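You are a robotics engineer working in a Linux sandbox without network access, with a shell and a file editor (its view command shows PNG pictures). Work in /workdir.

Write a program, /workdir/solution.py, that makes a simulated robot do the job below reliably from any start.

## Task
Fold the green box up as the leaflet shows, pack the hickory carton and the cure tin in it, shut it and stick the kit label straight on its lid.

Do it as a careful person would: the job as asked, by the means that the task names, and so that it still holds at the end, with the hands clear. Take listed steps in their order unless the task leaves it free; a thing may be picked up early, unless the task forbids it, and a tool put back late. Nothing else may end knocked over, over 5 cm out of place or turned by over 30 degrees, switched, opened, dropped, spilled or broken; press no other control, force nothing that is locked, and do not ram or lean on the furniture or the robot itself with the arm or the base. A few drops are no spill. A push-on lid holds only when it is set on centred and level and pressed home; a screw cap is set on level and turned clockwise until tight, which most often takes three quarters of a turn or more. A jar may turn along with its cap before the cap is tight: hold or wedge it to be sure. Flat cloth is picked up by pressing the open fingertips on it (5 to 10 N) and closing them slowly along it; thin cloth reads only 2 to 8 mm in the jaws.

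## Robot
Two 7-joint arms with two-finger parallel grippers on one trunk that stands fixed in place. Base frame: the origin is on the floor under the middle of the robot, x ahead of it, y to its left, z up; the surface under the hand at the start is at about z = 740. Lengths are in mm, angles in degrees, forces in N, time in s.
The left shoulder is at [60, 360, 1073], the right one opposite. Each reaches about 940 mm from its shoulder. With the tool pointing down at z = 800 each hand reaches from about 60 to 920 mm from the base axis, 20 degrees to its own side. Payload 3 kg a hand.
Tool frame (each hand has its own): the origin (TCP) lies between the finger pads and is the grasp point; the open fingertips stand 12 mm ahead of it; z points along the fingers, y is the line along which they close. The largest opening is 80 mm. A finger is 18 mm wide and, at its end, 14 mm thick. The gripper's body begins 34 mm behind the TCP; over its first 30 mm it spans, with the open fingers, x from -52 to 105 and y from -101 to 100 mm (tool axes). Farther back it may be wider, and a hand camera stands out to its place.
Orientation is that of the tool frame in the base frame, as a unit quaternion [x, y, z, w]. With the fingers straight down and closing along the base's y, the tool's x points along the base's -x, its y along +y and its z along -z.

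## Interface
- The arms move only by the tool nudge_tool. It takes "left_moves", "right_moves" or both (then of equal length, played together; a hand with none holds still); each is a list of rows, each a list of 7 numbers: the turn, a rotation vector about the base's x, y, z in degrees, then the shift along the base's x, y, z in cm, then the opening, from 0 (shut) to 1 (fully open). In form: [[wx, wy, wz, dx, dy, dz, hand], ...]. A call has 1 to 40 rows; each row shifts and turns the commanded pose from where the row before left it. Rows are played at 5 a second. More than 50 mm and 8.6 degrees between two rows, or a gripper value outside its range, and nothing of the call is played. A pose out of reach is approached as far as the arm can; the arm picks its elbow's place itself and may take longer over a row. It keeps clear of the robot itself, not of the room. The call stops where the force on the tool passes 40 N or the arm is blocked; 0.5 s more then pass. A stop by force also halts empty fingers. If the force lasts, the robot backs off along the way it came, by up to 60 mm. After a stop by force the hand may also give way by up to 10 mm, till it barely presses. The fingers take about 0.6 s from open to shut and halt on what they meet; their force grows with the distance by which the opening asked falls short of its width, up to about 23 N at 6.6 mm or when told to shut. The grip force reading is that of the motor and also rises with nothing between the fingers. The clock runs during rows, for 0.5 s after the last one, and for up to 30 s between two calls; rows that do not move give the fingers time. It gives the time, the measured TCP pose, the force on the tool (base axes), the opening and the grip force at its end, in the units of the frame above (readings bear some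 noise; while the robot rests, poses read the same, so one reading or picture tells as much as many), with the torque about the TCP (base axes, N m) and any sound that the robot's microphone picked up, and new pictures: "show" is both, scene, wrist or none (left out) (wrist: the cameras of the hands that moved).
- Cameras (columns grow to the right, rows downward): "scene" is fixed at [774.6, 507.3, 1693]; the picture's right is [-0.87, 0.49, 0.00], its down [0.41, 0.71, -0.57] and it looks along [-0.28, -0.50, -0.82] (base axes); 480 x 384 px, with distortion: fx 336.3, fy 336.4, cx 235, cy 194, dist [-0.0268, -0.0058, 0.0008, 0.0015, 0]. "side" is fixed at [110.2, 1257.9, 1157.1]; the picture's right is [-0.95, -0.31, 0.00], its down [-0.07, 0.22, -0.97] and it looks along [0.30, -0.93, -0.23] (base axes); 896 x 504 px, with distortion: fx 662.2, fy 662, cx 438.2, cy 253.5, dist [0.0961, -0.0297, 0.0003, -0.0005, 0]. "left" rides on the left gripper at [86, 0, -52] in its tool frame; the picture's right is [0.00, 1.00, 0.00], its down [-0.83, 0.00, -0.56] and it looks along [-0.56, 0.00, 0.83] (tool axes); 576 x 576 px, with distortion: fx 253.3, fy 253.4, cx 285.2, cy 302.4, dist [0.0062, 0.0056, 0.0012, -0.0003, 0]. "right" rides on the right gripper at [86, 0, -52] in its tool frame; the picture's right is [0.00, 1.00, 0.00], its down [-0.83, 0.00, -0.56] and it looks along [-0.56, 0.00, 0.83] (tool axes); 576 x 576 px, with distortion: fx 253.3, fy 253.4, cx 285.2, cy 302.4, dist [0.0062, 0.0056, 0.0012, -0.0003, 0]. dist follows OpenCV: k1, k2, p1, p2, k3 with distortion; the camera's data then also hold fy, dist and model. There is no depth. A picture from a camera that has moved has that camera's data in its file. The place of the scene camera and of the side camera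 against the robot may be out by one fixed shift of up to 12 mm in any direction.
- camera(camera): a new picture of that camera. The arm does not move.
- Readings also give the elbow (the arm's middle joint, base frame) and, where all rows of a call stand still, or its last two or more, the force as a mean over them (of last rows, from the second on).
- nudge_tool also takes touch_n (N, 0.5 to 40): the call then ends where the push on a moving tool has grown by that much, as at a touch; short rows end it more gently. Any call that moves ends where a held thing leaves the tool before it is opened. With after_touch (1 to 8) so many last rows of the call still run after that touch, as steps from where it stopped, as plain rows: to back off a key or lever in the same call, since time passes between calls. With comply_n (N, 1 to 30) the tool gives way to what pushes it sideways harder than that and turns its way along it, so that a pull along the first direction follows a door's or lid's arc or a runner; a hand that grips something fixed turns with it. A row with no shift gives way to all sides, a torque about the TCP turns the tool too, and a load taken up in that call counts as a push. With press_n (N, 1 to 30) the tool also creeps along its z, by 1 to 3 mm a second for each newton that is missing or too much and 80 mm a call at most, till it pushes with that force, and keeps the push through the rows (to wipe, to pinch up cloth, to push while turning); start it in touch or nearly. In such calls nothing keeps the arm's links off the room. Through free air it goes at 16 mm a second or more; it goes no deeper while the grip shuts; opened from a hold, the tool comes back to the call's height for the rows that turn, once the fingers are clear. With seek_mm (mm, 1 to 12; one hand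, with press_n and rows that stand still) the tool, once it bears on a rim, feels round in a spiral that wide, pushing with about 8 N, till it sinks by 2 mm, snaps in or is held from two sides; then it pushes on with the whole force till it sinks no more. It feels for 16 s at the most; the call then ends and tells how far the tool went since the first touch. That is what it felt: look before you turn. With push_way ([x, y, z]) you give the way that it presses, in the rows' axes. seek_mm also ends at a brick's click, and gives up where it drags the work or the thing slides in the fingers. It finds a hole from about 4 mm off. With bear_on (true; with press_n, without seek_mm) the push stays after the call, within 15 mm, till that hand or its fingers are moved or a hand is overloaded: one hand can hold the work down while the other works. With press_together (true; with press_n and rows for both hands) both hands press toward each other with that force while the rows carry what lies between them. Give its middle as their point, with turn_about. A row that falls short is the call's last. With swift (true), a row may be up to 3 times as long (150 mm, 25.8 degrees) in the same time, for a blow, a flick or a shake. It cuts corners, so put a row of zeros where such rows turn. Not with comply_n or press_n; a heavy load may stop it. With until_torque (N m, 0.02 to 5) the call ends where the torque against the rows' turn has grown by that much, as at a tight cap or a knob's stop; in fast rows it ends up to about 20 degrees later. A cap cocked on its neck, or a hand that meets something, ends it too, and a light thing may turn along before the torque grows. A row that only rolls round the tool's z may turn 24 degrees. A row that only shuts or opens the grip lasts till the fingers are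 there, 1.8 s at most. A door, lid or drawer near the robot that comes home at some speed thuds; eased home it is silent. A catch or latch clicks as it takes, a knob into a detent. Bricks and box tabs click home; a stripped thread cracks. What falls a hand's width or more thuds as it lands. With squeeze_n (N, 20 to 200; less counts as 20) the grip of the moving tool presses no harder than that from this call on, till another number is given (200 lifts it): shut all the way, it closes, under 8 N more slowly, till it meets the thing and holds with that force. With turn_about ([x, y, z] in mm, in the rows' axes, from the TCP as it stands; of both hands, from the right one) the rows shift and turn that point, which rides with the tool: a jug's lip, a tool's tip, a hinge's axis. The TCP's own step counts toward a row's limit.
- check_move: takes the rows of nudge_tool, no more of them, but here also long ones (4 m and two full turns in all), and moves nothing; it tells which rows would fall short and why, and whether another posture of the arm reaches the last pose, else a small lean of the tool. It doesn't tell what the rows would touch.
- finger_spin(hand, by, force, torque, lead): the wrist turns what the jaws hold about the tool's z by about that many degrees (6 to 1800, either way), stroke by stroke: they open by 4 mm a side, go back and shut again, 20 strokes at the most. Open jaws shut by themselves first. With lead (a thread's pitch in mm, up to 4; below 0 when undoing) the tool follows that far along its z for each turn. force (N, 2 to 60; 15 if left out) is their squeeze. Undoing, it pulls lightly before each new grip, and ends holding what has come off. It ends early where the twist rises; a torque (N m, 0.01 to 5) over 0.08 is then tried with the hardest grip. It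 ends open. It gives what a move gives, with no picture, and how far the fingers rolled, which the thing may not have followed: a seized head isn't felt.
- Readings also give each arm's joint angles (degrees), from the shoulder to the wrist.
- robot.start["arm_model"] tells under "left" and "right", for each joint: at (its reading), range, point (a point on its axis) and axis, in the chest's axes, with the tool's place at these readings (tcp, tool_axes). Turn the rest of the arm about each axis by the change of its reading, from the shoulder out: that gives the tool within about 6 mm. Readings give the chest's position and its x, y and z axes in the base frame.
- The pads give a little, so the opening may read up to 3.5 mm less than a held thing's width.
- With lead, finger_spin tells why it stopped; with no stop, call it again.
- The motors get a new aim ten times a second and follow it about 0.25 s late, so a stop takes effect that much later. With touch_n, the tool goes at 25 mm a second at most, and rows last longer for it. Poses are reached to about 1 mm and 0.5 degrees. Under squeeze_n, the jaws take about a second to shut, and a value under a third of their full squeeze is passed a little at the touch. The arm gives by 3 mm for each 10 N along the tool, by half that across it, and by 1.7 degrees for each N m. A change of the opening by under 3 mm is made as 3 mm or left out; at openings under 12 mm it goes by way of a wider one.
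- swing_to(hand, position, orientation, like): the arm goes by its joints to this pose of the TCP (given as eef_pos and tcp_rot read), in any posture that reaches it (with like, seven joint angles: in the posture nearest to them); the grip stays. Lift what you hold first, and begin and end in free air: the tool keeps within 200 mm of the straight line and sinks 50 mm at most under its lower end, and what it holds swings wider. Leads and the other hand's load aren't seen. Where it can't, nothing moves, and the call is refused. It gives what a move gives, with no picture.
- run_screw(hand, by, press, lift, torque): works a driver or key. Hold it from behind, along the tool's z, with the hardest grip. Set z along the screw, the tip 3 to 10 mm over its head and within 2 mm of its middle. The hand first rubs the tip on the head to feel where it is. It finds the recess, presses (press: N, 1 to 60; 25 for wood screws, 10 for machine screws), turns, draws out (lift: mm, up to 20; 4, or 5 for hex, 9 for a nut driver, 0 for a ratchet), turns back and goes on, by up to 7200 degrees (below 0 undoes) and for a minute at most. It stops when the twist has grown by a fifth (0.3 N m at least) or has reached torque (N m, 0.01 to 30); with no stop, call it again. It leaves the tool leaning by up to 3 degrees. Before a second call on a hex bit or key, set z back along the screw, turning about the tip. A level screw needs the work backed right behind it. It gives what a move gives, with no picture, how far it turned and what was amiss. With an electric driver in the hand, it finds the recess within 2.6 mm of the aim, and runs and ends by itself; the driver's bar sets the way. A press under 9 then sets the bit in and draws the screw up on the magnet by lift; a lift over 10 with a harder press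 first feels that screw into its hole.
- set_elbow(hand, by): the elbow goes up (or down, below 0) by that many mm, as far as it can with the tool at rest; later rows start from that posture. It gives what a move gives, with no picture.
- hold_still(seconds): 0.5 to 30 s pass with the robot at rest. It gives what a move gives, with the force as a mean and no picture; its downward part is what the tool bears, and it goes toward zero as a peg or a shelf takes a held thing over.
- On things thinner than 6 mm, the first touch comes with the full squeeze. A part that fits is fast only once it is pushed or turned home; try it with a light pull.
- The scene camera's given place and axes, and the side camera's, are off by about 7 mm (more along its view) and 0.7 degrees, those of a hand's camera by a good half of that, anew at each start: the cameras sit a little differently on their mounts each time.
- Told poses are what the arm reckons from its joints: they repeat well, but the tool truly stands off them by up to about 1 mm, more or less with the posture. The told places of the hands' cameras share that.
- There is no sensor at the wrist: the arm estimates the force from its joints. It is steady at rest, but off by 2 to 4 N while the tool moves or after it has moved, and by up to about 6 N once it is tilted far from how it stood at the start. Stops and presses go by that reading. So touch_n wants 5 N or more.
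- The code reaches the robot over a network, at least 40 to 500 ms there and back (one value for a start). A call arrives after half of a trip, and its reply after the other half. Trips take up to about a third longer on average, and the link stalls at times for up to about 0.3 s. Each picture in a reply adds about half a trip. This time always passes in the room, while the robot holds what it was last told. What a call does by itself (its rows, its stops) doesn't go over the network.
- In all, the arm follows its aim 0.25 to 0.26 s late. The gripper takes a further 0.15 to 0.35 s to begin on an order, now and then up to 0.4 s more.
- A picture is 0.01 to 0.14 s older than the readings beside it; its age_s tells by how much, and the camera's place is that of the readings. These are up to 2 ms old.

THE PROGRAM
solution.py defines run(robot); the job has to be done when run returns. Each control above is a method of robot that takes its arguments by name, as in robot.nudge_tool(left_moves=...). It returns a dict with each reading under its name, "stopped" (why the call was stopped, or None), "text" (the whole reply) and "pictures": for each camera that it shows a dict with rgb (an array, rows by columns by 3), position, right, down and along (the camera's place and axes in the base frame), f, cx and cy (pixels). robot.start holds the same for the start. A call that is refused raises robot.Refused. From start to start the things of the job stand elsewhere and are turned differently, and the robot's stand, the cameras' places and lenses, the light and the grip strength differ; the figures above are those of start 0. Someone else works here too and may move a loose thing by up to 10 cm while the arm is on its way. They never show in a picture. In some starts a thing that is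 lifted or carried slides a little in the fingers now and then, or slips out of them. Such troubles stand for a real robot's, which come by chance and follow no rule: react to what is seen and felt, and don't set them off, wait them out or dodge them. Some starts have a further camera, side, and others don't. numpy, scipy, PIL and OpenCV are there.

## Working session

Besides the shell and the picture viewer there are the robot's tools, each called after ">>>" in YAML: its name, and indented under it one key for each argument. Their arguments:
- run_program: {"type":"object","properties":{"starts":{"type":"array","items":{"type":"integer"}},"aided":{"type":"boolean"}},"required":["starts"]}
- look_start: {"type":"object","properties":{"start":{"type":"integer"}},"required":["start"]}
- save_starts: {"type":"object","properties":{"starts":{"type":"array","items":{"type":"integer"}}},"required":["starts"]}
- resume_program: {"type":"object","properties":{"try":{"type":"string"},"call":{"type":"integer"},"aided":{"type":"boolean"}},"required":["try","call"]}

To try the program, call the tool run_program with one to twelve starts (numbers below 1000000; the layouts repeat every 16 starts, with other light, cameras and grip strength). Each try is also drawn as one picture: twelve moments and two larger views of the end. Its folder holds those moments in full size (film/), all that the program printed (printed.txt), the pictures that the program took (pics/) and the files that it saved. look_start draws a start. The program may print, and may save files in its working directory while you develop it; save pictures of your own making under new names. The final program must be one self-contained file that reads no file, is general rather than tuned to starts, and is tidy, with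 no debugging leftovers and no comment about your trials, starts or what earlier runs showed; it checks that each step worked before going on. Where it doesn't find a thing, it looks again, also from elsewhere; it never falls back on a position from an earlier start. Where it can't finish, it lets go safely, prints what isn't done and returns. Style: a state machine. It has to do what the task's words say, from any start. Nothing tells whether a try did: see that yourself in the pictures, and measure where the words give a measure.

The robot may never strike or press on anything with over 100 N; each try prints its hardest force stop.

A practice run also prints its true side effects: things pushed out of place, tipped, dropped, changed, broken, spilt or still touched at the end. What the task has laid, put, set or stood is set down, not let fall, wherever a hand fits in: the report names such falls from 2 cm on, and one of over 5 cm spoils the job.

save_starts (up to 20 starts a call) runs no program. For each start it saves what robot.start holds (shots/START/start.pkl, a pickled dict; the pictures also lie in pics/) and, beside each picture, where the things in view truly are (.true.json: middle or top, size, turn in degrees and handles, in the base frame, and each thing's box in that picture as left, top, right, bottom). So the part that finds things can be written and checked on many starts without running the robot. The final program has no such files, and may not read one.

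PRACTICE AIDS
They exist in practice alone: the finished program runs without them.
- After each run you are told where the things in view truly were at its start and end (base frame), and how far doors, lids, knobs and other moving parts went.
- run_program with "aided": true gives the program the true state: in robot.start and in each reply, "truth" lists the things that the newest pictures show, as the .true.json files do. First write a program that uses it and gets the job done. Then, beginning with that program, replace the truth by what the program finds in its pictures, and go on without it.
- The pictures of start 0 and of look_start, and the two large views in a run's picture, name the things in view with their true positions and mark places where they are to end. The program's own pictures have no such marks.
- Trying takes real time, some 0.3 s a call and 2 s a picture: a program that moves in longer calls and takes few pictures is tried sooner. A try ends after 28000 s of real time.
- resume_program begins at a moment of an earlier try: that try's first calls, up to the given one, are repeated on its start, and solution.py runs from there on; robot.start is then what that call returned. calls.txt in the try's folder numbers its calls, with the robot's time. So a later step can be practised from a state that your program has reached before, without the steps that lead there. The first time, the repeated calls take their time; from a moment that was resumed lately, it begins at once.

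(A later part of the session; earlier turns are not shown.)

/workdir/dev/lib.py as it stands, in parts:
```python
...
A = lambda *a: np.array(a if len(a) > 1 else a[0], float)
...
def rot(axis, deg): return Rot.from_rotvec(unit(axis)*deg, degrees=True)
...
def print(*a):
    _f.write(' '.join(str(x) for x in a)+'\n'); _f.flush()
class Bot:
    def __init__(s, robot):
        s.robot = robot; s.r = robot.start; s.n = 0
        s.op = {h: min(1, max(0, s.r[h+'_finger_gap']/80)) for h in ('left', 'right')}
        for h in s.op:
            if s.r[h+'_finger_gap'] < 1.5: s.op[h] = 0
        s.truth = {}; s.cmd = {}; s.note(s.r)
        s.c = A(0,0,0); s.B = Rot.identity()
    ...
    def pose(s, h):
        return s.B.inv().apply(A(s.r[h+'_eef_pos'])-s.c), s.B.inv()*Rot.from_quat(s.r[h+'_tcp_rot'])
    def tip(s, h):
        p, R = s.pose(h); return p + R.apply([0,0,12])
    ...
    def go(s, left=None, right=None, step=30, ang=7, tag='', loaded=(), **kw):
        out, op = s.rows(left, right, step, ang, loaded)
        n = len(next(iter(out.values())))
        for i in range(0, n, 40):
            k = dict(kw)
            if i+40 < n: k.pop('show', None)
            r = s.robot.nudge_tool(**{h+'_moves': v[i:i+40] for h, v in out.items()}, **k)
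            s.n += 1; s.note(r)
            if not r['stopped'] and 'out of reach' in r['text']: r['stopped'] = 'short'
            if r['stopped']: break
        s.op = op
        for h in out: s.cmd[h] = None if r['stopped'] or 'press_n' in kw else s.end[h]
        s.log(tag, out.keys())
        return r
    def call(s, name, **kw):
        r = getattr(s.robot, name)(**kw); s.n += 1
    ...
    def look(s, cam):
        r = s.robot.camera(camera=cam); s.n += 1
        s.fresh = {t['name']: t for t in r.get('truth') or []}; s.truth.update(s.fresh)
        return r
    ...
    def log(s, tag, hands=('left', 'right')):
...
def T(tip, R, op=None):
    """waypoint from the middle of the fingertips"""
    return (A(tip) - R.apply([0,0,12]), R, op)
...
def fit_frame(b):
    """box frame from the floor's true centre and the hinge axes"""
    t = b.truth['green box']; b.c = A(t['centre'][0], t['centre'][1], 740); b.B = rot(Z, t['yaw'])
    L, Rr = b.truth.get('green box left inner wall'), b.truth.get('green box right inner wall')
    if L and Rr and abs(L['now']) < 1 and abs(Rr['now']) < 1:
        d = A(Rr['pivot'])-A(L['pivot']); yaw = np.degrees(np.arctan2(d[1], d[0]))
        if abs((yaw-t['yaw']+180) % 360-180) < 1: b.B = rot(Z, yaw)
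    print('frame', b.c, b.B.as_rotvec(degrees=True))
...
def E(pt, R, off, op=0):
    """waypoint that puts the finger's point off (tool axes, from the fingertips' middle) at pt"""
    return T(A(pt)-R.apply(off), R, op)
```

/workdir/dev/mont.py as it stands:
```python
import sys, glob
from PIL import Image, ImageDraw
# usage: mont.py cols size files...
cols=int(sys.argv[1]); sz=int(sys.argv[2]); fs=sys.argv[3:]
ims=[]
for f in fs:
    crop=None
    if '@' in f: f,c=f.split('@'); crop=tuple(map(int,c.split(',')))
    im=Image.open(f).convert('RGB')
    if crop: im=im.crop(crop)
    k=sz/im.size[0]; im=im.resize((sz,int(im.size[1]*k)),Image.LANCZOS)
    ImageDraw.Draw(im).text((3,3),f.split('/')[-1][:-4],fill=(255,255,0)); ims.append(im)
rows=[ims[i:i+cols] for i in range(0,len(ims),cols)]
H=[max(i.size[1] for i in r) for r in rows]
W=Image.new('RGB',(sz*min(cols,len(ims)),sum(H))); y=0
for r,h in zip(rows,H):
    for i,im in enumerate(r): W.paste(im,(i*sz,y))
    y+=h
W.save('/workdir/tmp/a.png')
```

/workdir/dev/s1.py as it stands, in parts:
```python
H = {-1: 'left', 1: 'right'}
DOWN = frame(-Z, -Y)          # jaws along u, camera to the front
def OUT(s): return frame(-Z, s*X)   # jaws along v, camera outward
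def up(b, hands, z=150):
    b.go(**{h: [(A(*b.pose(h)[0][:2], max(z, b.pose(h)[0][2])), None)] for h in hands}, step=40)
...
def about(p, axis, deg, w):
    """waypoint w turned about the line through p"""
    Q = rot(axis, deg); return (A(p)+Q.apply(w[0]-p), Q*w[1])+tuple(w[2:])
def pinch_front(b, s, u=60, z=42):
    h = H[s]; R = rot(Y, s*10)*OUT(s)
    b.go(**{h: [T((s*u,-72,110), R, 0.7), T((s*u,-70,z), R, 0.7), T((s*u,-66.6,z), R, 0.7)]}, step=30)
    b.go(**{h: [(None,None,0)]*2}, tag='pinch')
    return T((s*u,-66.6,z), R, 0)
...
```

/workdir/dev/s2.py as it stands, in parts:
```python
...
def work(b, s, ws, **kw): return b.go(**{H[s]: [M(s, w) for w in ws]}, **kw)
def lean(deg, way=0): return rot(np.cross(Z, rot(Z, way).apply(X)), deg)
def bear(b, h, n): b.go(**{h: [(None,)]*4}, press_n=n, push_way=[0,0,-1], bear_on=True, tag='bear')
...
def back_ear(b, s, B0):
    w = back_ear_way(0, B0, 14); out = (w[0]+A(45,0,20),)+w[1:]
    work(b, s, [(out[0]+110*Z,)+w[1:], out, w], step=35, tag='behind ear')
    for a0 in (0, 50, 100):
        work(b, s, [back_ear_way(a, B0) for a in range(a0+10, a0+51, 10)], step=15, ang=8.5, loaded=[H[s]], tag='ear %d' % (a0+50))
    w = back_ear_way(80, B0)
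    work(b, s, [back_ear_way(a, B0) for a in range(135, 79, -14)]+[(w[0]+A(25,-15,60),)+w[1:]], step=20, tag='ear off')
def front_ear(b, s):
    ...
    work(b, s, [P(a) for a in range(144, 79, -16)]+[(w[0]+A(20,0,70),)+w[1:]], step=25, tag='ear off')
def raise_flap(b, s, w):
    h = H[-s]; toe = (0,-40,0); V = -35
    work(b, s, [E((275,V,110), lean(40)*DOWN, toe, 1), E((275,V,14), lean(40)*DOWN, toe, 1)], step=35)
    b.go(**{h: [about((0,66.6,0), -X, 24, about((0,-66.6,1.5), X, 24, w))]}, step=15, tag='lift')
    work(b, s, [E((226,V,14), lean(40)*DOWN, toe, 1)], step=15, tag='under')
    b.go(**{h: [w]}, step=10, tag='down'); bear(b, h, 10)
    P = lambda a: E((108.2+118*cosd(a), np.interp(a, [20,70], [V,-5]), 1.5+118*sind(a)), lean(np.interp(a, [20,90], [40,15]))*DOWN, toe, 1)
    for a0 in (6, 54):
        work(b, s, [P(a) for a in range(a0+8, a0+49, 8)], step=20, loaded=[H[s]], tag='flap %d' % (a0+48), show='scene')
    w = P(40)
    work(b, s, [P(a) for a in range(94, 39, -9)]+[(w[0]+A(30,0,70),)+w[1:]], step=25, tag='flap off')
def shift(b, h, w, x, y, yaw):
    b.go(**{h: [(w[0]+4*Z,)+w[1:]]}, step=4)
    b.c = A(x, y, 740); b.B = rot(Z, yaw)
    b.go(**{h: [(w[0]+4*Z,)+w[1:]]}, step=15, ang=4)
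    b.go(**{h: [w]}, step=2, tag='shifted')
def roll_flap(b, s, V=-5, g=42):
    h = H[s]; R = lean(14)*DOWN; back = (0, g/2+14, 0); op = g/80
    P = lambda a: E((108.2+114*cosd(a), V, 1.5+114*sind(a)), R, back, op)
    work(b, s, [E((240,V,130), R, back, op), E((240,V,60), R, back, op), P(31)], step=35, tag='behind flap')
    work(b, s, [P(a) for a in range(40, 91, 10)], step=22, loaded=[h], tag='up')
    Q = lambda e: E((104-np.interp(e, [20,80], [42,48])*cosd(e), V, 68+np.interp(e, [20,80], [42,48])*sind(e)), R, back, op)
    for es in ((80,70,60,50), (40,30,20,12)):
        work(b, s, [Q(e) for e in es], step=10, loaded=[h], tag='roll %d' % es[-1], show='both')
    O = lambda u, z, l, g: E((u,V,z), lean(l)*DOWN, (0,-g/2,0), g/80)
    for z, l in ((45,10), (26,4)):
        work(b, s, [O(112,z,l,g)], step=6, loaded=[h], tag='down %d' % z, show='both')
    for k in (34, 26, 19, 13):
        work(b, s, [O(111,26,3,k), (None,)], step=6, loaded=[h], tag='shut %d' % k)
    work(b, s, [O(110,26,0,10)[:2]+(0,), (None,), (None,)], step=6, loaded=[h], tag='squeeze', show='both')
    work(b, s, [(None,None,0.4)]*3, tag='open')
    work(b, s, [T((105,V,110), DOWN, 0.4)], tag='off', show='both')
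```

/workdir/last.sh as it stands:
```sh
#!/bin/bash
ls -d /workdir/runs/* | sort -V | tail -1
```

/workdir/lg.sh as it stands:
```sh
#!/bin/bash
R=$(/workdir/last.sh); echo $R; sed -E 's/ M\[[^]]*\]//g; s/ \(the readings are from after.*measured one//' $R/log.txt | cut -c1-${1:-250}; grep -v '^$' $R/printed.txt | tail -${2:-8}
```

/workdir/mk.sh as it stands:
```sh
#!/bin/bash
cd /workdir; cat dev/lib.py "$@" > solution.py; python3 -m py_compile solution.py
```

```bash
cd /workdir && cat >> dev/s2.py <<'E'
def unpinch(b, s, op=0.5):
    h = H[s]; p, R = b.pose(h)
    b.go(**{h: [(None,None,op)]*3+[(p-R.apply(Z)*50, None), (p-R.apply(Z)*50+A(s*110,-10,50), None)]}, step=30)
def pinch_ear(b, s, B):
    h = H[s]
    w = T((106,66.6-44,48), rot(X,14)*lean(10)*DOWN, 0.6)
    W = lambda a, op: about((0,66.6,1.5), X, a-90, w)[:2]+(op,)
    a = W(B, 0.6)
    work(b, s, [(a[0]+A(0,-25,60),)+a[1:], a], step=30, tag='at ear')
    work(b, s, [(None,None,0)]*2, tag='pinch ear')
    work(b, s, [W(k, 0) for k in np.linspace(B, 91, 6)[1:]], step=8, tag='upright')
    bear(b, h, 10)
E
cat > dev/x.py <<'E'
def run(robot):
    b = Bot(robot); fit_frame(b); s = 1
    unpinch(b, 1)
    w = pinch_front(b, -s)
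    shift(b, 'left', w, 500, 205, -90); fit_frame(b); bear(b, 'left', 8)
    back_ear(b, s, 55)
    front_ear(b, s)
    raise_flap(b, s, w)
    unpinch(b, -1); b.look('left')
    pinch_ear(b, -1, 55)
    b.look('side')
E
./mk.sh dev/s1.py dev/s2.py dev/x.py
```

```text
(no output)
```

>>> resume_program:
  try: "039_start13"
  call: 72
  aided: true

```text
start 13: the program ran to its end; ended at 251 s after 31 calls; force stops 0; side effects: ck box left dust is still touched; ck box left back ear is still touched; picture: runs/043_start13/film.png
truly, at the start (base frame, mm): green box middle [557.0, 101.0, 741.0], turned -84.0 degrees; hickory carton middle [721.0, 413.0, 750.0], turned -80.0 degrees; green box inside top [561.0, 101.0, 743.0], turned -84.0 degrees; cure tin middle [501.0, 439.0, 750.0], turned 119.0 degrees; kit label middle [673.0, -256.0, 815.0], turned -63.0 degrees; green box right wall top middle [577.0, -75.0, 741.0], turned to 0.0 degrees (shut 90.0, open 0.0); green box right inner wall middle [581.0, -110.0, 741.0], turned to 0.0 degrees (shut 90.0, open 0.0); green box right outer wall middle [573.0, -40.0, 741.0], turned to 0.0 degrees (shut 90.0, open 0.0); green box right front ear middle [475.0, -44.0, 741.0], turned to -0.0 degrees (shut 90.0, open 0.0); green box right back ear middle [669.0, -23.0, 741.0], turned to 0.0 degrees (shut 90.0, open 0.0); label feeder middle [697.0, -245.0, 777.0], turned -63.0 degrees; green box front wall middle [459.0, 90.0, 741.0], turned to 0.0 degrees (shut 90.0, open 0.0); green box back wall middle [656.0, 111.0, 741.0], turned to -0.0 degrees (shut 90.0, open 0.0); green box left inner wall middle [534.0, 311.0, 741.0], turned to 0.0 degrees (shut 90.0, open 0.0); green box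 right lid wing middle [767.0, 2.0, 741.0], turned to 0.0 degrees (shut 90.0, open 0.0); green box left wall top middle [538.0, 276.0, 741.0], turned to 0.0 degrees (shut 90.0, open 0.0)
truly, at the end (base frame, mm): green box middle [552.0, 184.0, 755.0], turned -66.0 degrees; hickory carton middle [620.0, 515.0, 750.0], turned -90.0 degrees; green box inside top [555.0, 185.0, 757.0], turned -66.0 degrees; cure tin middle [480.0, 516.0, 750.0], turned 90.0 degrees; kit label middle [673.0, -256.0, 815.0], turned -63.0 degrees; green box left back ear middle [541.0, 312.0, 774.0], turned to 63.4 degrees (shut 90.0, open 0.0); green box left outer wall middle [494.0, 311.0, 741.0], turned to 7.3 degrees (shut 90.0, open 0.0); green box left wall top middle [479.0, 344.0, 742.0], turned to 0.6 degrees (shut 90.0, open 0.0); green box left front ear middle [464.0, 268.0, 779.0], turned to 82.6 degrees (shut 90.0, open 0.0); green box left lid wing middle [560.0, 338.0, 870.0], turned to -2.4 degrees (shut 90.0, open 0.0); green box left inner wall middle [465.0, 376.0, 742.0], turned to 0.3 degrees (shut 90.0, open 0.0); green box back wall middle [614.0, 216.0, 787.0], turned to 84.3 degrees (shut 90.0, open 0.0); green box right front ear middle [553.0, 71.0, 806.0], turned to 82.4 degrees (shut 90.0, open 0.0); green box lid middle [609.0, 228.0, 884.0], turned to 8.0 degrees (shut 90.0, open 0.0); green box right inner wall middle [625.0, 23.0, 846.0], turned to 1.0 degrees (shut 90.0, open 0.0); green box front wall middle [482.0, 156.0, 786.0], turned to 75.4 degrees (shut 90.0, open 0.0)
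truly, parts that move: green box right wall top turns from 90 (shut) to 0 (open) degrees: 0 at the start, -0.1 to 12.1 on the way, 0.9 at the end; green box right inner wall turns from 90 (shut) to 0 (open) degrees: 0 at the start, 0 to 10.8 on the way, 1 at the end; green box right outer wall turns from 90 (shut) to 0 (open) degrees: 0 at the start, 0 to 90.4 on the way, 43 at the end; green box right front ear turns from 90 (shut) to 0 (open) degrees: -0 at the start, -0.9 to 159.1 on the way, 82.4 at the end; green box right back ear turns from 90 (shut) to 0 (open) degrees: 0 at the start, -1.3 to 150.8 on the way, 77.9 at the end; green box front wall turns from 90 (shut) to 0 (open) degrees: 0 at the start, 0 to 90.1 on the way, 75.4 at the end; green box back wall turns from 90 (shut) to 0 (open) degrees: -0 at the start, -0 to 84.3 on the way, 84.3 at the end; green box left inner wall turns from 90 (shut) to 0 (open) degrees: 0 at the start, 0 to 0.3 on the way, 0.3 at the end
```

```bash
cd /workdir && ./lg.sh
```

```text
/workdir/runs/043_start13
frame [491.0 156.0 740.0] [-0.0 -0.0 -60.0]
#3 pinch t=186 | l[-60.4 -66.7 41.6] F[0.5 -1.2 1.8] g2.8 ## F=90 B=53 LFe=83 LBe=74 box[-4 0 2] y-60 t0
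#6 shifted t=191 | l[-59.9 -65.5 42.5] F[1.9 -2.0 2.8] g2.8 ## F=89 B=53 LFe=83 LBe=74 box[-3 1 3] y-90 t0
frame [501.0 208.0 740.0] [-0.0 -0.0 -90.0]
#7 bear t=192 | l[-56.9 -66.6 41.4] F[2.0 -2.5 9.3] g2.8 ## F=90 B=53 LFe=83 LBe=74 box[0 0 1] y-90 t0
#8 behind ear t=196 | r[154.4 68.7 22.1] F[-2.0 -2.5 1.1] g70.0 ## F=90 LFe=83 LBe=74 box[0 0 1] y-90 t0
#9 ear 50 t=199 | r[118.8 26.9 67.4] F[-0.5 -1.0 0.8] g70.0 ## F=90 B=76 LFe=83 LBe=74 RBe=39 box[-1 0 2] y-90 t0
#10 ear 100 t=202 | r[69.7 48.8 87.0] F[-0.8 -0.7 1.8] g70.0 ## F=90 B=62 lid=10 LFe=83 LBe=74 RBe=96 box[-1 0 1] y-90 t0
#11 ear 150 t=205 | r[29.7 70.7 75.7] F[-0.0 -1.1 3.0] g70.0 ## F=90 B=51 lid=10 LFe=83 LBe=74 RBe=151 box[-2 0 1] y-90 t0
#12 ear off t=208 | r[113.9 21.4 140.7] F[-1.8 -0.9 0.7] g70.0 ## F=90 B=50 LFe=83 LBe=74 RBe=78 box[-1 0 1] y-90 t0
#13 before ear t=210 | r[151.0 -88.0 42.0] F[-0.9 -0.5 0.3] g0.0 ## F=90 B=50 LFe=83 LBe=74 RBe=78 box[-1 0 1] y-90 t0
#14 ear 80 t=213 | r[129.0 -24.0 42.0] F[-0.1 -2.0 0.0] g0.0 ## F=89 B=51 LFe=83 RFe=76 LBe=74 RBe=78 box[-3 3 2] y-88 t0
#15 ear 160 t=215 | r[66.5 -36.6 41.8] F[0.2 0.9 -0.7] g0.0 ## F=90 B=51 LFe=83 RFe=159 LBe=74 RBe=78 box[-1 1 2] y-90 t0
#16 ear off t=218 | r[149.2 -24.7 111.9] F[-2.0 -0.3 -1.2] g0.0 ## F=90 B=51 LFe=83 RFe=83 LBe=74 RBe=78 box[-1 0 1] y-90 t0
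#18 lift t=222 | l[-59.2 -54.0 94.7] F[1.1 -1.1 -0.2] g2.8 ## F=67 B=51 LFe=83 RFe=83 LBe=74 box[-3 7 29] y-90 t23
#19 under t=224 | r[195.0 -35.8 40.3] F[-0.6 -3.1 1.1] g79.6 ## F=67 LFe=83 RFe=83 LBe=74 RBe=78 box[-3 7 29] y-90 t23
#20 down t=226 | l[-60.1 -67.3 42.2] F[1.5 -0.3 3.1] g2.8 ## F=89 B=51 LFe=83 RFe=83 LBe=74 RBe=78 RO=8 RT=4 RI=3 box[-4 0 2] y-90 t1
#21 bear t=228 | l[-60.0 -66.9 40.7] F[-0.3 -2.5 9.0] g2.8 ## F=90 B=51 LFe=83 RFe=83 LBe=74 RBe=78 RO=8 RT=4 RI=3 box[-4 0 1] y-90 t0
#22 flap 54 t=230 | r[142.9 -15.6 115.5] F[0.1 -1.4 -0.2] g80.0 ## F=89 LFe=83 RFe=86 LBe=74 RBe=78 RO=45 RT=9 RI=8 box[-5 1 2] y-89 t0
#23 flap 102 t=233 | r[45.7 -5.3 127.4] F[-0.8 -1.4 -0.2] g80.0 ## F=90 B=51 LFe=83 RFe=90 LBe=74 RBe=93 RO=90 RT=12 RI=11 box[-5 1 2] y-89 t0
#24 flap off t=236 | r[195.1 -22.7 169.2] F[-0.6 -1.9 1.3] g79.6 ## F=90 B=51 LFe=83 RFe=86 LBe=74 RO=43 box[-4 0 2] y-90 t0
#27 at ear t=244 | l[-106.3 56.2 64.0] F[0.6 0.4 1.4] g47.8 ## B=51 lid=10 LFe=83 RFe=83 LBe=74 box[-4 0 1] y-90 t0
#28 pinch ear t=246 | l[-105.8 56.4 64.0] F[0.6 1.6 1.0] g2.4 ## B=52 lid=9 LFe=83 RFe=82 LBe=74 box[24 33 4] y-74 t2
#29 upright t=249 | l[-106.3 21.9 48.0] F[0.9 -0.0 0.8] g2.4 ## F=75 B=83 lid=8 LFe=83 RFe=82 LBe=64 LO=6 Lw=-2 box[24 50 16] y-66 t7
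#30 bear t=250 | l[-106.4 21.9 45.2] F[0.9 -2.2 9.0] g2.4 ## F=75 B=84 lid=8 LFe=83 RFe=82 LBe=63 LO=7 Lw=-2 box[24 51 15] y-66 t7
```

```bash
cd /workdir && cat >> dev/s2.py <<'E'
def pinch_tuck(b, s, B, lid, u=30):
    h = H[s]
    def W(B, lid, op):
        p = A(u,66.6,1.5)+rot(X,B).apply(65*Y)+rot(X,B+lid).apply(162*Y)
        return T(p, rot(X,B+lid-90)*OUT(1), op)
    a = W(B, lid, 0.8)
    work(b, s, [(a[0]-a[1].apply(Z)*60+A(0,-90,40),)+a[1:], (a[0]-a[1].apply(Z)*50,)+a[1:], a], step=35, tag='at tuck')
    work(b, s, [(None,None,0)]*2, tag='pinch tuck')
    work(b, s, [W(k, lid, 0) for k in np.linspace(B, 88, 7)[1:]], step=20, tag='upright')
    bear(b, h, 6)
E
cat > dev/x.py <<'E'
def run(robot):
    b = Bot(robot); fit_frame(b); s = 1
    unpinch(b, -1); 
    w = pinch_front(b, 1); bear(b, 'right', 6)
    up(b, ['left'], 300)
    pinch_tuck(b, -1, 51, 10)
    unpinch(b, 1); b.look('right'); b.log('free')
    b.look('side')
E
./mk.sh dev/s1.py dev/s2.py dev/x.py
```

```text
(no output)
```

>>> resume_program:
  try: "043_start13"
  call: 96
  aided: true

```text
start 13: the program ran to its end; ended at 265 s after 12 calls; force stops 0; side effects: ck box flap is still touched; picture: runs/044_start13/film.png
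truly, at the start (base frame, mm): green box middle [557.0, 101.0, 741.0], turned -84.0 degrees; hickory carton middle [721.0, 413.0, 750.0], turned -80.0 degrees; green box inside top [561.0, 101.0, 743.0], turned -84.0 degrees; cure tin middle [501.0, 439.0, 750.0], turned 119.0 degrees; kit label middle [673.0, -256.0, 815.0], turned -63.0 degrees; green box right wall top middle [577.0, -75.0, 741.0], turned to 0.0 degrees (shut 90.0, open 0.0); green box right inner wall middle [581.0, -110.0, 741.0], turned to 0.0 degrees (shut 90.0, open 0.0); green box right outer wall middle [573.0, -40.0, 741.0], turned to 0.0 degrees (shut 90.0, open 0.0); green box right front ear middle [475.0, -44.0, 741.0], turned to -0.0 degrees (shut 90.0, open 0.0); green box right back ear middle [669.0, -23.0, 741.0], turned to 0.0 degrees (shut 90.0, open 0.0); label feeder middle [697.0, -245.0, 777.0], turned -63.0 degrees; green box front wall middle [459.0, 90.0, 741.0], turned to 0.0 degrees (shut 90.0, open 0.0); green box back wall middle [656.0, 111.0, 741.0], turned to -0.0 degrees (shut 90.0, open 0.0); green box left inner wall middle [534.0, 311.0, 741.0], turned to 0.0 degrees (shut 90.0, open 0.0); green box right lid wing middle [767.0, 2.0, 741.0], turned to 0.0 degrees (shut 90.0, open 0.0); green box left wall top middle [538.0, 276.0, 741.0], turned to 0.0 degrees (shut 90.0, open 0.0)
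truly, at the end (base frame, mm): green box middle [501.0, 209.0, 742.0], turned -90.0 degrees; hickory carton middle [620.0, 515.0, 750.0], turned -90.0 degrees; green box inside top [505.0, 209.0, 743.0], turned -90.0 degrees; cure tin middle [480.0, 516.0, 750.0], turned 90.0 degrees; kit label middle [673.0, -256.0, 815.0], turned -63.0 degrees; green box tuck flap middle [550.0, 209.0, 963.0], turned to -1.6 degrees (shut 90.0, open 0.0); green box right inner wall middle [501.0, 21.0, 809.0], turned to 1.3 degrees (shut 90.0, open 0.0); green box lid middle [565.0, 209.0, 870.0], turned to 17.0 degrees (shut 90.0, open 0.0); green box right wall top middle [501.0, 48.0, 785.0], turned to 1.2 degrees (shut 90.0, open 0.0); green box right front ear middle [456.0, 100.0, 779.0], turned to 82.8 degrees (shut 90.0, open 0.0); green box left lid wing middle [564.0, 330.0, 871.0], turned to 0.2 degrees (shut 90.0, open 0.0); green box right lid wing middle [565.0, 88.0, 871.0], turned to 0.2 degrees (shut 90.0, open 0.0); green box right outer wall middle [501.0, 75.0, 762.0], turned to 39.6 degrees (shut 90.0, open 0.0); green box right back ear middle [542.0, 98.0, 776.0], turned to 78.0 degrees (shut 90.0, open 0.0); green box back wall middle [571.0, 209.0, 774.0], turned to 82.6 degrees (shut 90.0, open 0.0); green box front wall middle [426.0, 208.0, 773.0], turned to 75.8 degrees (shut 90.0, open 0.0)
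truly, parts that move: green box right wall top turns from 90 (shut) to 0 (open) degrees: 0 at the start, -0.1 to 12.1 on the way, 1.2 at the end; green box right inner wall turns from 90 (shut) to 0 (open) degrees: 0 at the start, 0 to 10.8 on the way, 1.3 at the end; green box right outer wall turns from 90 (shut) to 0 (open) degrees: 0 at the start, 0 to 90.4 on the way, 39.6 at the end; green box right front ear turns from 90 (shut) to 0 (open) degrees: -0 at the start, -0.9 to 159.1 on the way, 82.8 at the end; green box right back ear turns from 90 (shut) to 0 (open) degrees: 0 at the start, -1.3 to 150.8 on the way, 78 at the end; green box front wall turns from 90 (shut) to 0 (open) degrees: 0 at the start, 0 to 90.1 on the way, 75.8 at the end; green box back wall turns from 90 (shut) to 0 (open) degrees: -0 at the start, -0 to 85.3 on the way, 82.6 at the end; green box left inner wall turns from 90 (shut) to 0 (open) degrees: 0 at the start, 0 to 0 on the way, 0 at the end
```

```bash
cd /workdir && ./lg.sh
```

```text
/workdir/runs/044_start13
frame [501.0 212.0 740.0] [-0.0 -0.0 -90.0]
#3 pinch t=246 | r[59.7 -66.7 41.4] F[-2.2 0.5 0.8] g2.8 ## F=89 B=52 LFe=83 RFe=86 RBe=78 RO=42 box[3 0 2] y-90 t1
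#4 bear t=247 | r[59.7 -66.5 40.0] F[0.1 -1.8 7.1] g2.8 ## F=90 B=52 LFe=83 RFe=86 RBe=78 RO=42 box[3 0 1] y-90 t0
#6 at tuck t=253 | l[-29.6 185.5 194.2] F[1.5 1.5 1.8] g64.0 ## F=90 B=52 lid=10 LFe=83 RFe=86 RBe=78 RO=42 box[2 0 1] y-90 t0
#7 pinch tuck t=255 | l[-29.9 185.4 194.4] F[1.3 1.4 2.3] g2.8 ## F=90 B=52 lid=9 LFe=83 RFe=86 RBe=78 RO=42 box[2 0 1] y-90 t0
#8 upright t=258 | l[-29.8 47.5 226.9] F[-0.5 -0.3 1.0] g2.8 ## F=90 B=85 lid=13 RFe=86 RBe=81 RO=40 box[2 1 2] y-90 t0
#9 bear t=260 | l[-30.1 48.5 225.8] F[-0.5 -1.3 6.8] g2.8 ## F=90 B=85 lid=14 RFe=86 RBe=80 RO=40 box[2 1 1] y-90 t0
#11 free t=264 | l[-29.4 48.0 225.5] F[-0.1 -0.5 7.3] g2.8 | r[179.1 -76.4 135.5] F[-1.2 -0.6 0.1] g39.8 ## F=76 B=83 lid=17 RFe=83 RBe=78 RO=40 box[3 0 2] y-90 t0
```

```bash
cd /workdir && python3 - <<'E'
s=open('dev/lib.py').read()
s=s.replace("        s.log(tag, out.keys())\n        return r","        s.log(tag, out.keys())\n        if r['stopped'] and 'as much as was asked' not in r['stopped'] and s.strict: raise SystemError('stopped')\n        return r")
s=s.replace("s.truth = {}; s.cmd = {};","s.truth = {}; s.cmd = {}; s.strict = True;")
s+='''
def run(robot):
    b = Bot(robot)
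    try: main(b)
    except SystemError as e: print('abort', e)
'''
open('dev/lib.py','w').write(s)
E
cat > dev/x.py <<'E'
def main(b):
    fit_frame(b); s = 1
    roll_flap(b, s)
    b.look('side')
E
./mk.sh dev/s1.py dev/s2.py dev/x.py
```

```text
(no output)
```

>>> resume_program:
  try: "044_start13"
  call: 107
  aided: true

```text
start 13: the program ran to its end; ended at 293 s after 14 calls; force stops 0; side effects: ck box flap is still touched; picture: runs/045_start13/film.png
truly, at the start (base frame, mm): green box middle [557.0, 101.0, 741.0], turned -84.0 degrees; hickory carton middle [721.0, 413.0, 750.0], turned -80.0 degrees; green box inside top [561.0, 101.0, 743.0], turned -84.0 degrees; cure tin middle [501.0, 439.0, 750.0], turned 119.0 degrees; kit label middle [673.0, -256.0, 815.0], turned -63.0 degrees; green box right wall top middle [577.0, -75.0, 741.0], turned to 0.0 degrees (shut 90.0, open 0.0); green box right inner wall middle [581.0, -110.0, 741.0], turned to 0.0 degrees (shut 90.0, open 0.0); green box right outer wall middle [573.0, -40.0, 741.0], turned to 0.0 degrees (shut 90.0, open 0.0); green box right front ear middle [475.0, -44.0, 741.0], turned to -0.0 degrees (shut 90.0, open 0.0); green box right back ear middle [669.0, -23.0, 741.0], turned to 0.0 degrees (shut 90.0, open 0.0); label feeder middle [697.0, -245.0, 777.0], turned -63.0 degrees; green box front wall middle [459.0, 90.0, 741.0], turned to 0.0 degrees (shut 90.0, open 0.0); green box back wall middle [656.0, 111.0, 741.0], turned to -0.0 degrees (shut 90.0, open 0.0); green box left inner wall middle [534.0, 311.0, 741.0], turned to 0.0 degrees (shut 90.0, open 0.0); green box right lid wing middle [767.0, 2.0, 741.0], turned to 0.0 degrees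 (shut 90.0, open 0.0); green box left wall top middle [538.0, 276.0, 741.0], turned to 0.0 degrees (shut 90.0, open 0.0)
truly, at the end (base frame, mm): green box middle [498.0, 208.0, 742.0], turned -90.0 degrees; hickory carton middle [620.0, 515.0, 750.0], turned -90.0 degrees; green box inside top [502.0, 208.0, 743.0], turned -90.0 degrees; cure tin middle [480.0, 516.0, 750.0], turned 90.0 degrees; kit label middle [673.0, -256.0, 815.0], turned -63.0 degrees; green box tuck flap middle [549.0, 209.0, 963.0], turned to -1.2 degrees (shut 90.0, open 0.0); green box right inner wall middle [499.0, 84.0, 817.0], turned to 69.2 degrees (shut 90.0, open 0.0); green box right lid wing middle [563.0, 87.0, 872.0], turned to 0.2 degrees (shut 90.0, open 0.0); green box right wall top middle [499.0, 58.0, 796.0], turned to 26.7 degrees (shut 90.0, open 0.0); green box right front ear middle [453.0, 99.0, 780.0], turned to 82.8 degrees (shut 90.0, open 0.0); green box right back ear middle [540.0, 99.0, 777.0], turned to 80.9 degrees (shut 90.0, open 0.0); green box right outer wall middle [499.0, 79.0, 767.0], turned to 50.9 degrees (shut 90.0, open 0.0); green box lid middle [563.0, 209.0, 870.0], turned to 17.0 degrees (shut 90.0, open 0.0); green box left lid wing middle [562.0, 330.0, 871.0], turned to 0.2 degrees (shut 90.0, open 0.0); green box front wall middle [424.0, 208.0, 773.0], turned to 75.8 degrees (shut 90.0, open 0.0); green box back wall middle [569.0, 208.0, 774.0], turned to 82.1 degrees (shut 90.0, open 0.0)
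truly, parts that move: green box right wall top turns from 90 (shut) to 0 (open) degrees: 0 at the start, 0 to 52.5 on the way, 26.7 at the end; green box right inner wall turns from 90 (shut) to 0 (open) degrees: 0 at the start, 0 to 116.1 on the way, 69.2 at the end; green box right outer wall turns from 90 (shut) to 0 (open) degrees: 0 at the start, 0 to 91.5 on the way, 50.9 at the end; green box right front ear turns from 90 (shut) to 0 (open) degrees: -0 at the start, -0 to 97.1 on the way, 82.8 at the end; green box right back ear turns from 90 (shut) to 0 (open) degrees: 0 at the start, 0 to 99.8 on the way, 80.9 at the end; green box front wall turns from 90 (shut) to 0 (open) degrees: 0 at the start, 0 to 90.1 on the way, 75.8 at the end; green box back wall turns from 90 (shut) to 0 (open) degrees: -0 at the start, -0 to 85.3 on the way, 82.1 at the end; green box left inner wall turns from 90 (shut) to 0 (open) degrees: 0 at the start, 0 to 0 on the way, 0 at the end
```

```bash
cd /workdir && ./lg.sh; ls $(./last.sh)/pics | grep png | tr '\n' ' '
```

```text
/workdir/runs/045_start13
frame [501.0 209.0 740.0] [-0.0 -0.0 -90.0]
#1 behind flap t=268 | r[240.8 -3.8 52.7] F[3.0 -1.1 4.4] g42.0 ## B=82 lid=18 tuck=-2 RFe=83 LBe=74 RBe=78 RO=41 box[-3 1 2] y-90 t0
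#2 up t=270 | r[142.4 -4.9 106.3] F[-0.9 0.0 0.6] g42.8 ## F=75 B=82 lid=18 tuck=-2 RFe=89 RBe=89 RO=88 RT=4 RI=3 box[-1 -1 1] y-90 t0
#3 roll 50 t=272 | r[108.9 -5.2 95.5] F[-0.7 0.0 4.0] g42.8 ## F=75 B=82 lid=18 tuck=-2 RFe=95 RBe=98 RO=91 RT=29 RI=14 box[-1 -1 1] y-90 t0
#4 roll 12 t=274 | r[95.4 -5.1 71.1] F[-1.1 -0.9 5.8] g43.2 ## F=75 B=82 lid=17 tuck=-2 RFe=97 RBe=91 RO=90 RT=52 RI=28 box[-1 -1 1] y-90 t0
#5 down 45 t=276 | r[89.7 -4.0 52.4] F[-0.5 -2.2 7.1] g43.2 ## F=75 B=82 lid=17 tuck=-2 RFe=95 RBe=100 RO=92 RT=32 RI=83 box[-1 -1 1] y-90 t0
#6 down 26 t=279 | r[87.0 -2.7 40.2] F[-0.9 -0.3 22.4] g43.4 ## F=76 B=82 lid=17 tuck=-2 RFe=91 RBe=90 RO=90 RT=26 RI=103 box[-1 -1 1] y-90 t0
#7 shut 34 t=281 | r[89.5 -2.8 36.8] F[-3.8 1.9 17.3] g39.6 ## F=77 B=82 lid=17 tuck=-2 RFe=89 RBe=90 RO=89 RT=28 RI=108 box[-1 -1 1] y-90 t0
#8 shut 26 t=283 | r[93.0 -3.6 34.6] F[-6.3 1.3 14.8] g35.2 ## F=78 B=82 lid=17 tuck=-2 RFe=89 RBe=90 RO=89 RT=31 RI=110 box[1 -1 1] y-90 t0
#9 shut 19 t=285 | r[96.3 -4.0 33.1] F[-8.8 2.5 9.1] g30.6 ## F=79 B=82 lid=17 RFe=89 RBe=90 RO=89 RT=36 RI=112 box[2 -2 1] y-90 t0
#10 shut 13 t=286 | r[99.1 -4.6 30.9] F[-9.5 0.2 9.1] g25.2 ## F=80 B=82 lid=17 RFe=90 RBe=90 RO=90 RT=41 RI=114 box[2 -2 1] y-90 t0
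#11 squeeze t=288 | r[102.0 -4.7 28.8] F[-5.0 1.8 3.9] g19.8 ## F=81 B=82 lid=17 RFe=90 RBe=90 RO=90 RT=48 RI=116 box[2 -2 2] y-90 t0
#12 open t=290 | r[102.4 -5.0 28.3] F[-2.1 -0.3 2.1] g32.4 ## F=82 B=82 lid=17 RFe=90 RBe=90 RO=90 RT=45 RI=116 box[0 -2 1] y-90 t0
#13 off t=292 | r[107.8 -5.3 107.3] F[-0.6 0.5 0.3] g32.0 ## F=76 B=82 lid=17 RFe=83 RBe=81 RO=51 RT=27 RI=69 box[1 -3 2] y-90 t0
148_right.png 151_right.png 151_scene.png 152_right.png 152_scene.png 153_right.png 153_scene.png 154_right.png 154_scene.png 159_right.png 159_scene.png 161_right.png 161_scene.png 162_side.png 
```

```bash
cd /workdir && R=$(./last.sh); python3 dev/mont.py 3 500 $R/pics/152_right.png@100,130,480,510 $R/pics/153_right.png@100,130,480,510 $R/pics/154_right.png@100,130,480,510 $R/pics/159_right.png@100,130,480,510 $R/pics/161_right.png $R/pics/162_side.png@200,50,700,450
```

```text
(no output)
```

View /workdir/tmp/a.png

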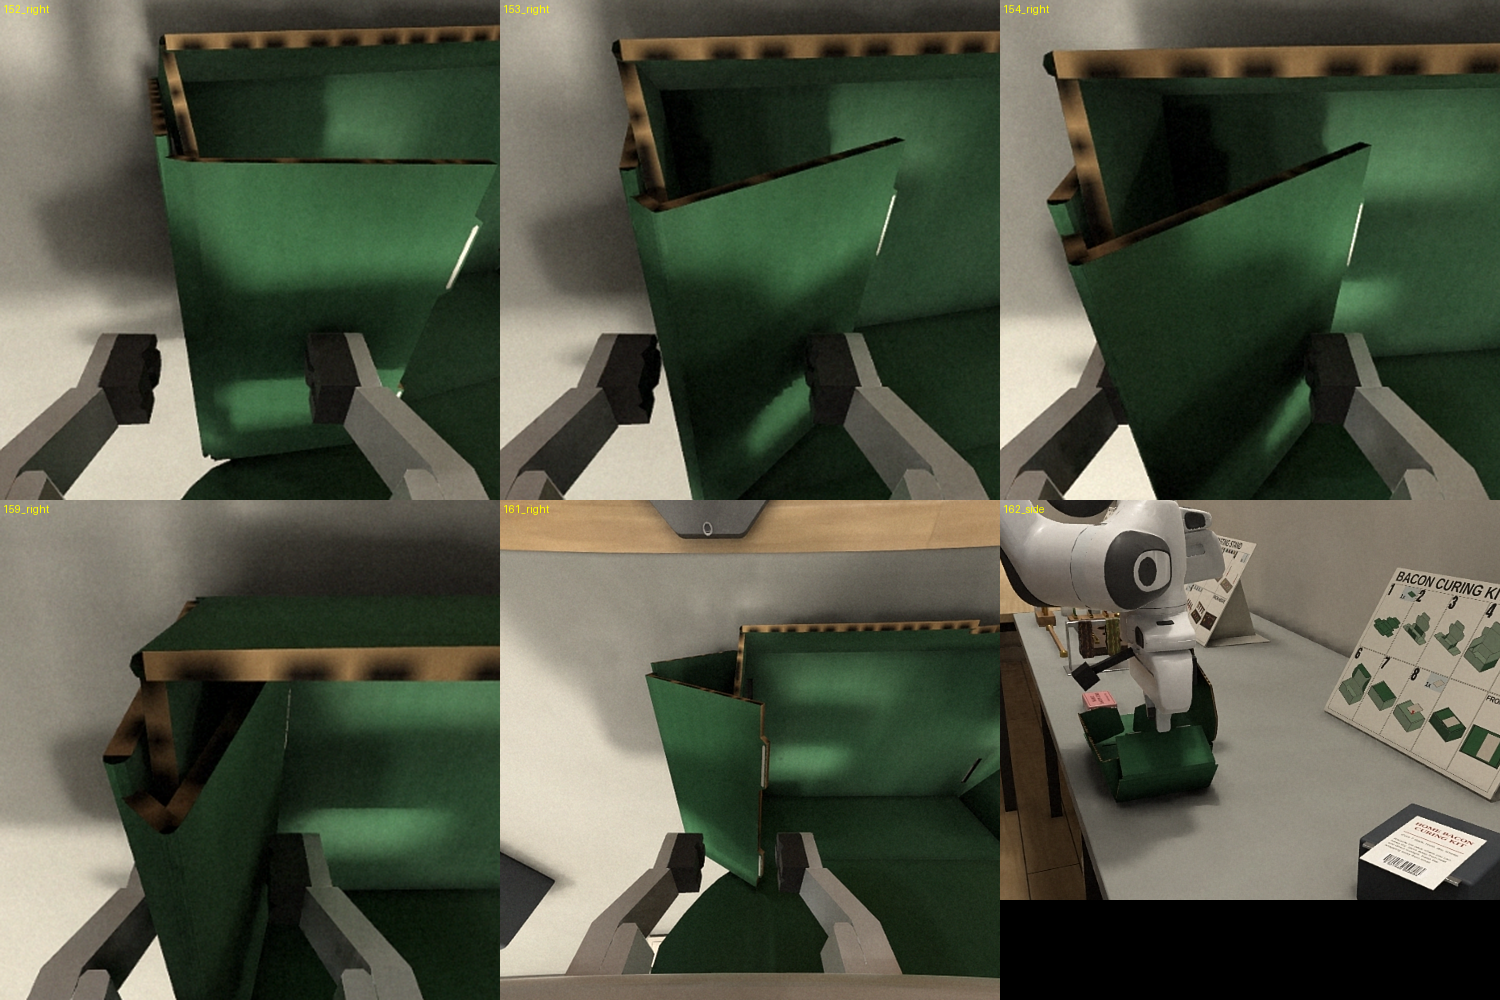

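```bash
cd /workdir && cat > dev/x.py <<'E'
def main(b):
    fit_frame(b); s = 1; V=-5
    O = lambda u, z, l, g: E((u,V,z), lean(l)*DOWN, (0,-g/2,0), g/80)
    for k in range(3):
        g = b.r['right_finger_gap']+8
        work(b, s, [O(110,b.tip('right')[2],0,g), (None,)], step=6, tag='ease')
        b.go(right=[(None,)]*8, press_n=22, push_way=[0,0,-1], tag='press')
        z = b.tip('right')[2]-3
        work(b, s, [T((107,V,z), DOWN, 0), (None,), (None,), (None,)], step=6, tag='squeeze', show='wrist')
        print([l for l in b.r['text'].split('\n') if 'sound' in l or 'click' in l])
    work(b, s, [(None,None,0.4)]*3, tag='open')
    work(b, s, [T((105,V,110), DOWN, 0.4)], tag='off', show='wrist')
E
./mk.sh dev/s1.py dev/s2.py dev/x.py
```

```text
(no output)
```

>>> resume_program:
  try: "045_start13"
  call: 118
  aided: true

```text
start 13: the program ran to its end; ended at 311 s after 11 calls; force stops 0; side effects: ck box flap is still touched; picture: runs/046_start13/film.png
truly, at the start (base frame, mm): green box middle [557.0, 101.0, 741.0], turned -84.0 degrees; hickory carton middle [721.0, 413.0, 750.0], turned -80.0 degrees; green box inside top [561.0, 101.0, 743.0], turned -84.0 degrees; cure tin middle [501.0, 439.0, 750.0], turned 119.0 degrees; kit label middle [673.0, -256.0, 815.0], turned -63.0 degrees; green box right wall top middle [577.0, -75.0, 741.0], turned to 0.0 degrees (shut 90.0, open 0.0); green box right inner wall middle [581.0, -110.0, 741.0], turned to 0.0 degrees (shut 90.0, open 0.0); green box right outer wall middle [573.0, -40.0, 741.0], turned to 0.0 degrees (shut 90.0, open 0.0); green box right front ear middle [475.0, -44.0, 741.0], turned to -0.0 degrees (shut 90.0, open 0.0); green box right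 back ear middle [669.0, -23.0, 741.0], turned to 0.0 degrees (shut 90.0, open 0.0); label feeder middle [697.0, -245.0, 777.0], turned -63.0 degrees; green box front wall middle [459.0, 90.0, 741.0], turned to 0.0 degrees (shut 90.0, open 0.0); green box back wall middle [656.0, 111.0, 741.0], turned to -0.0 degrees (shut 90.0, open 0.0); green box left inner wall middle [534.0, 311.0, 741.0], turned to 0.0 degrees (shut 90.0, open 0.0); green box right lid wing middle [767.0, 2.0, 741.0], turned to 0.0 degrees (shut 90.0, open 0.0); green box left wall top middle [538.0, 276.0, 741.0], turned to 0.0 degrees (shut 90.0, open 0.0)
truly, at the end (base frame, mm): green box middle [499.0, 209.0, 742.0], turned -90.0 degrees; hickory carton middle [620.0, 515.0, 750.0], turned -90.0 degrees; green box inside top [503.0, 209.0, 744.0], turned -90.0 degrees; cure tin middle [480.0, 516.0, 750.0], turned 90.0 degrees; kit label middle [673.0, -256.0, 815.0], turned -63.0 degrees; green box tuck flap middle [549.0, 209.0, 964.0], turned to 0.2 degrees (shut 90.0, open 0.0); green box right wall top middle [500.0, 103.0, 807.0], turned to 89.5 degrees (shut 90.0, open 0.0); green box right outer wall middle [500.0, 100.0, 775.0], turned to 89.6 degrees (shut 90.0, open 0.0); green box right inner wall middle [500.0, 107.0, 775.0], turned to 89.8 degrees (shut 90.0, open 0.0); green box right lid wing middle [562.0, 88.0, 872.0], turned to 0.2 degrees (shut 90.0, open 0.0); green box right front ear middle [462.0, 103.0, 775.0], turned to 89.6 degrees (shut 90.0, open 0.0); green box right back ear middle [538.0, 104.0, 775.0], turned to 89.6 degrees (shut 90.0, open 0.0); green box lid middle [562.0, 209.0, 871.0], turned to 11.8 degrees (shut 90.0, open 0.0); green box left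 lid wing middle [561.0, 330.0, 872.0], turned to 0.2 degrees (shut 90.0, open 0.0); green box front wall middle [431.0, 208.0, 775.0], turned to 87.3 degrees (shut 90.0, open 0.0); green box back wall middle [568.0, 209.0, 774.0], turned to 86.2 degrees (shut 90.0, open 0.0)
truly, parts that move: green box right wall top turns from 90 (shut) to 0 (open) degrees: 0 at the start, 0 to 90.6 on the way, 89.5 at the end; green box right inner wall turns from 90 (shut) to 0 (open) degrees: 0 at the start, 0 to 116.4 on the way, 89.8 at the end; green box right outer wall turns from 90 (shut) to 0 (open) degrees: 0 at the start, 0 to 91.5 on the way, 89.6 at the end; green box right front ear turns from 90 (shut) to 0 (open) degrees: -0 at the start, -0 to 97.1 on the way, 89.6 at the end; green box right back ear turns from 90 (shut) to 0 (open) degrees: 0 at the start, 0 to 99.8 on the way, 89.6 at the end; green box front wall turns from 90 (shut) to 0 (open) degrees: 0 at the start, 0 to 87.3 on the way, 87.3 at the end; green box back wall turns from 90 (shut) to 0 (open) degrees: -0 at the start, -0 to 86.2 on the way, 86.2 at the end; green box left inner wall turns from 90 (shut) to 0 (open) degrees: 0 at the start, 0 to 0 on the way, 0 at the end
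```

```bash
cd /workdir && ./lg.sh 330; ls $(./last.sh)/pics | grep png | tr '\n' ' '
```

```text
/workdir/runs/046_start13
frame [499.0 207.0 740.0] [-0.0 -0.0 -90.0]
#1 ease t=289 | r[98.9 -5.4 26.3] F[-2.5 0.3 2.5] g28.4 ## F=82 B=82 lid=17 RFe=90 RBe=90 RO=90 RT=45 RI=116 box[-2 0 1] y-90 t0
#2 press t=292 | r[96.1 -4.8 24.2] F[-0.0 -3.3 20.2] g28.4 ## F=83 B=83 lid=16 RFe=92 RBe=91 RO=90 RT=66 RI=94 box[-2 0 1] y-90 t0
#3 squeeze t=294 | r[103.3 -4.4 24.1] F[-10.4 -2.0 22.9] g10.8 ## F=83 B=83 lid=15 RFe=90 RBe=90 RO=90 RT=70 RI=108 box[-1 0 2] y-90 t0
[]
#4 ease t=296 | r[103.1 -4.8 23.2] F[-2.6 -3.7 24.0] g19.2 ## F=84 B=84 lid=14 RFe=90 RBe=90 RO=90 RT=78 RI=101 box[-1 0 1] y-89 t0
#5 press t=298 | r[103.0 -4.7 22.0] F[-4.1 -1.8 21.2] g19.2 || heard: click, click ## F=87 B=85 lid=12 RFe=90 RBe=90 RO=90 RT=89 RI=91 box[-1 0 1] y-89 t0
#6 squeeze t=300 | r[104.0 -4.4 21.7] F[-9.6 -1.0 23.5] g9.6 ## F=87 B=85 lid=12 RFe=90 RBe=90 RO=90 RT=90 RI=90 box[-1 0 1] y-90 t0
[]
#7 ease t=302 | r[104.0 -4.2 21.6] F[-3.7 -1.9 24.9] g17.6 ## F=87 B=86 lid=12 RFe=90 RBe=90 RO=90 RT=90 RI=90 box[-1 0 1] y-90 t0
#8 press t=305 | r[104.1 -4.2 21.6] F[-4.5 -1.5 22.9] g17.6 ## F=87 B=86 lid=12 RFe=90 RBe=90 RO=90 RT=90 RI=90 box[-1 0 1] y-90 t0
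#9 squeeze t=306 | r[104.2 -4.3 21.6] F[-9.8 2.7 26.6] g9.6 ## F=87 B=86 lid=12 RFe=90 RBe=90 RO=90 RT=91 RI=90 box[-1 0 1] y-90 t0
[]
#10 open t=309 | r[104.1 -4.5 21.9] F[-0.5 0.7 0.1] g32.4 ## F=87 B=86 lid=11 RFe=90 RBe=90 RO=90 RT=90 RI=90 box[-1 0 2] y-90 t0
#11 off t=311 | r[112.7 -8.8 94.6] F[-0.9 -1.3 -0.2] g32.4 ## F=87 B=86 lid=12 RFe=90 RBe=90 RO=90 RT=90 RI=90 box[-2 0 2] y-90 t0
162_right.png 162_scene.png 165_right.png 168_right.png 172_right.png 174_right.png 
```

```bash
cd /workdir && python3 - <<'E'
s=open('dev/s2.py').read()
s=s.replace("def raise_flap(b, s, w):","def raise_flap(b, s, w, rigid=False):")
s=s.replace("    b.go(**{h: [about((0,66.6,0), -X, 24, about((0,-66.6,1.5), X, 24, w))]}, step=15, tag='lift')",
"    b.go(**{h: [about((0,66.6,0), -X, 24, about((0,-66.6,1.5), X, 0 if rigid else 24, w))]}, step=15, tag='lift')")
a=s.index("    for z, l in ((45,10), (26,4)):"); e=s.index("def unpinch")
s=s[:a]+'''    work(b, s, [O(112,45,10,g), O(112,36,6,g)], step=6, loaded=[h], tag='down')
    work(b, s, [O(111,33,3,33), (None,), O(110,31,0,25), (None,)], step=6, loaded=[h], tag='shut')
    for k in range(5):
        b.go(**{h: [(None,)]*8}, press_n=22, push_way=[0,0,-1], tag='press')
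        z = b.tip(h)[2]-3
        work(b, s, [T((105.5,V,z), DOWN, 0), (None,), (None,), (None,)], step=6, tag='squeeze')
        gap = b.r[h+'_finger_gap']
        if gap < 10.2 and b.tip(h)[2] < 22.6: break
        work(b, s, [O(110,b.tip(h)[2],0,gap+8), (None,)], step=6, tag='ease')
    work(b, s, [(None,None,0.35)]*3+[T((105,V,110), DOWN, 0.35)], tag='off')
'''+s[e:]
s=s.replace("tag='roll %d' % es[-1], show='both'","tag='roll %d' % es[-1]").replace(", show='scene')",")")
open('dev/s2.py','w').write(s)
E
cat > dev/x.py <<'E'
def main(b):
    fit_frame(b); s = -1
    w = pinch_front(b, 1)
    unpinch(b, -1)
    shift(b, 'right', w, 500, 95, -85); fit_frame(b); bear(b, 'right', 8)
    work(b, s, [T((260,-35,200), DOWN, 1)], step=40)
    raise_flap(b, s, w, True)
    roll_flap(b, s)
    b.look('side')
E
./mk.sh dev/s1.py dev/s2.py dev/x.py
```

```text
(no output)
```

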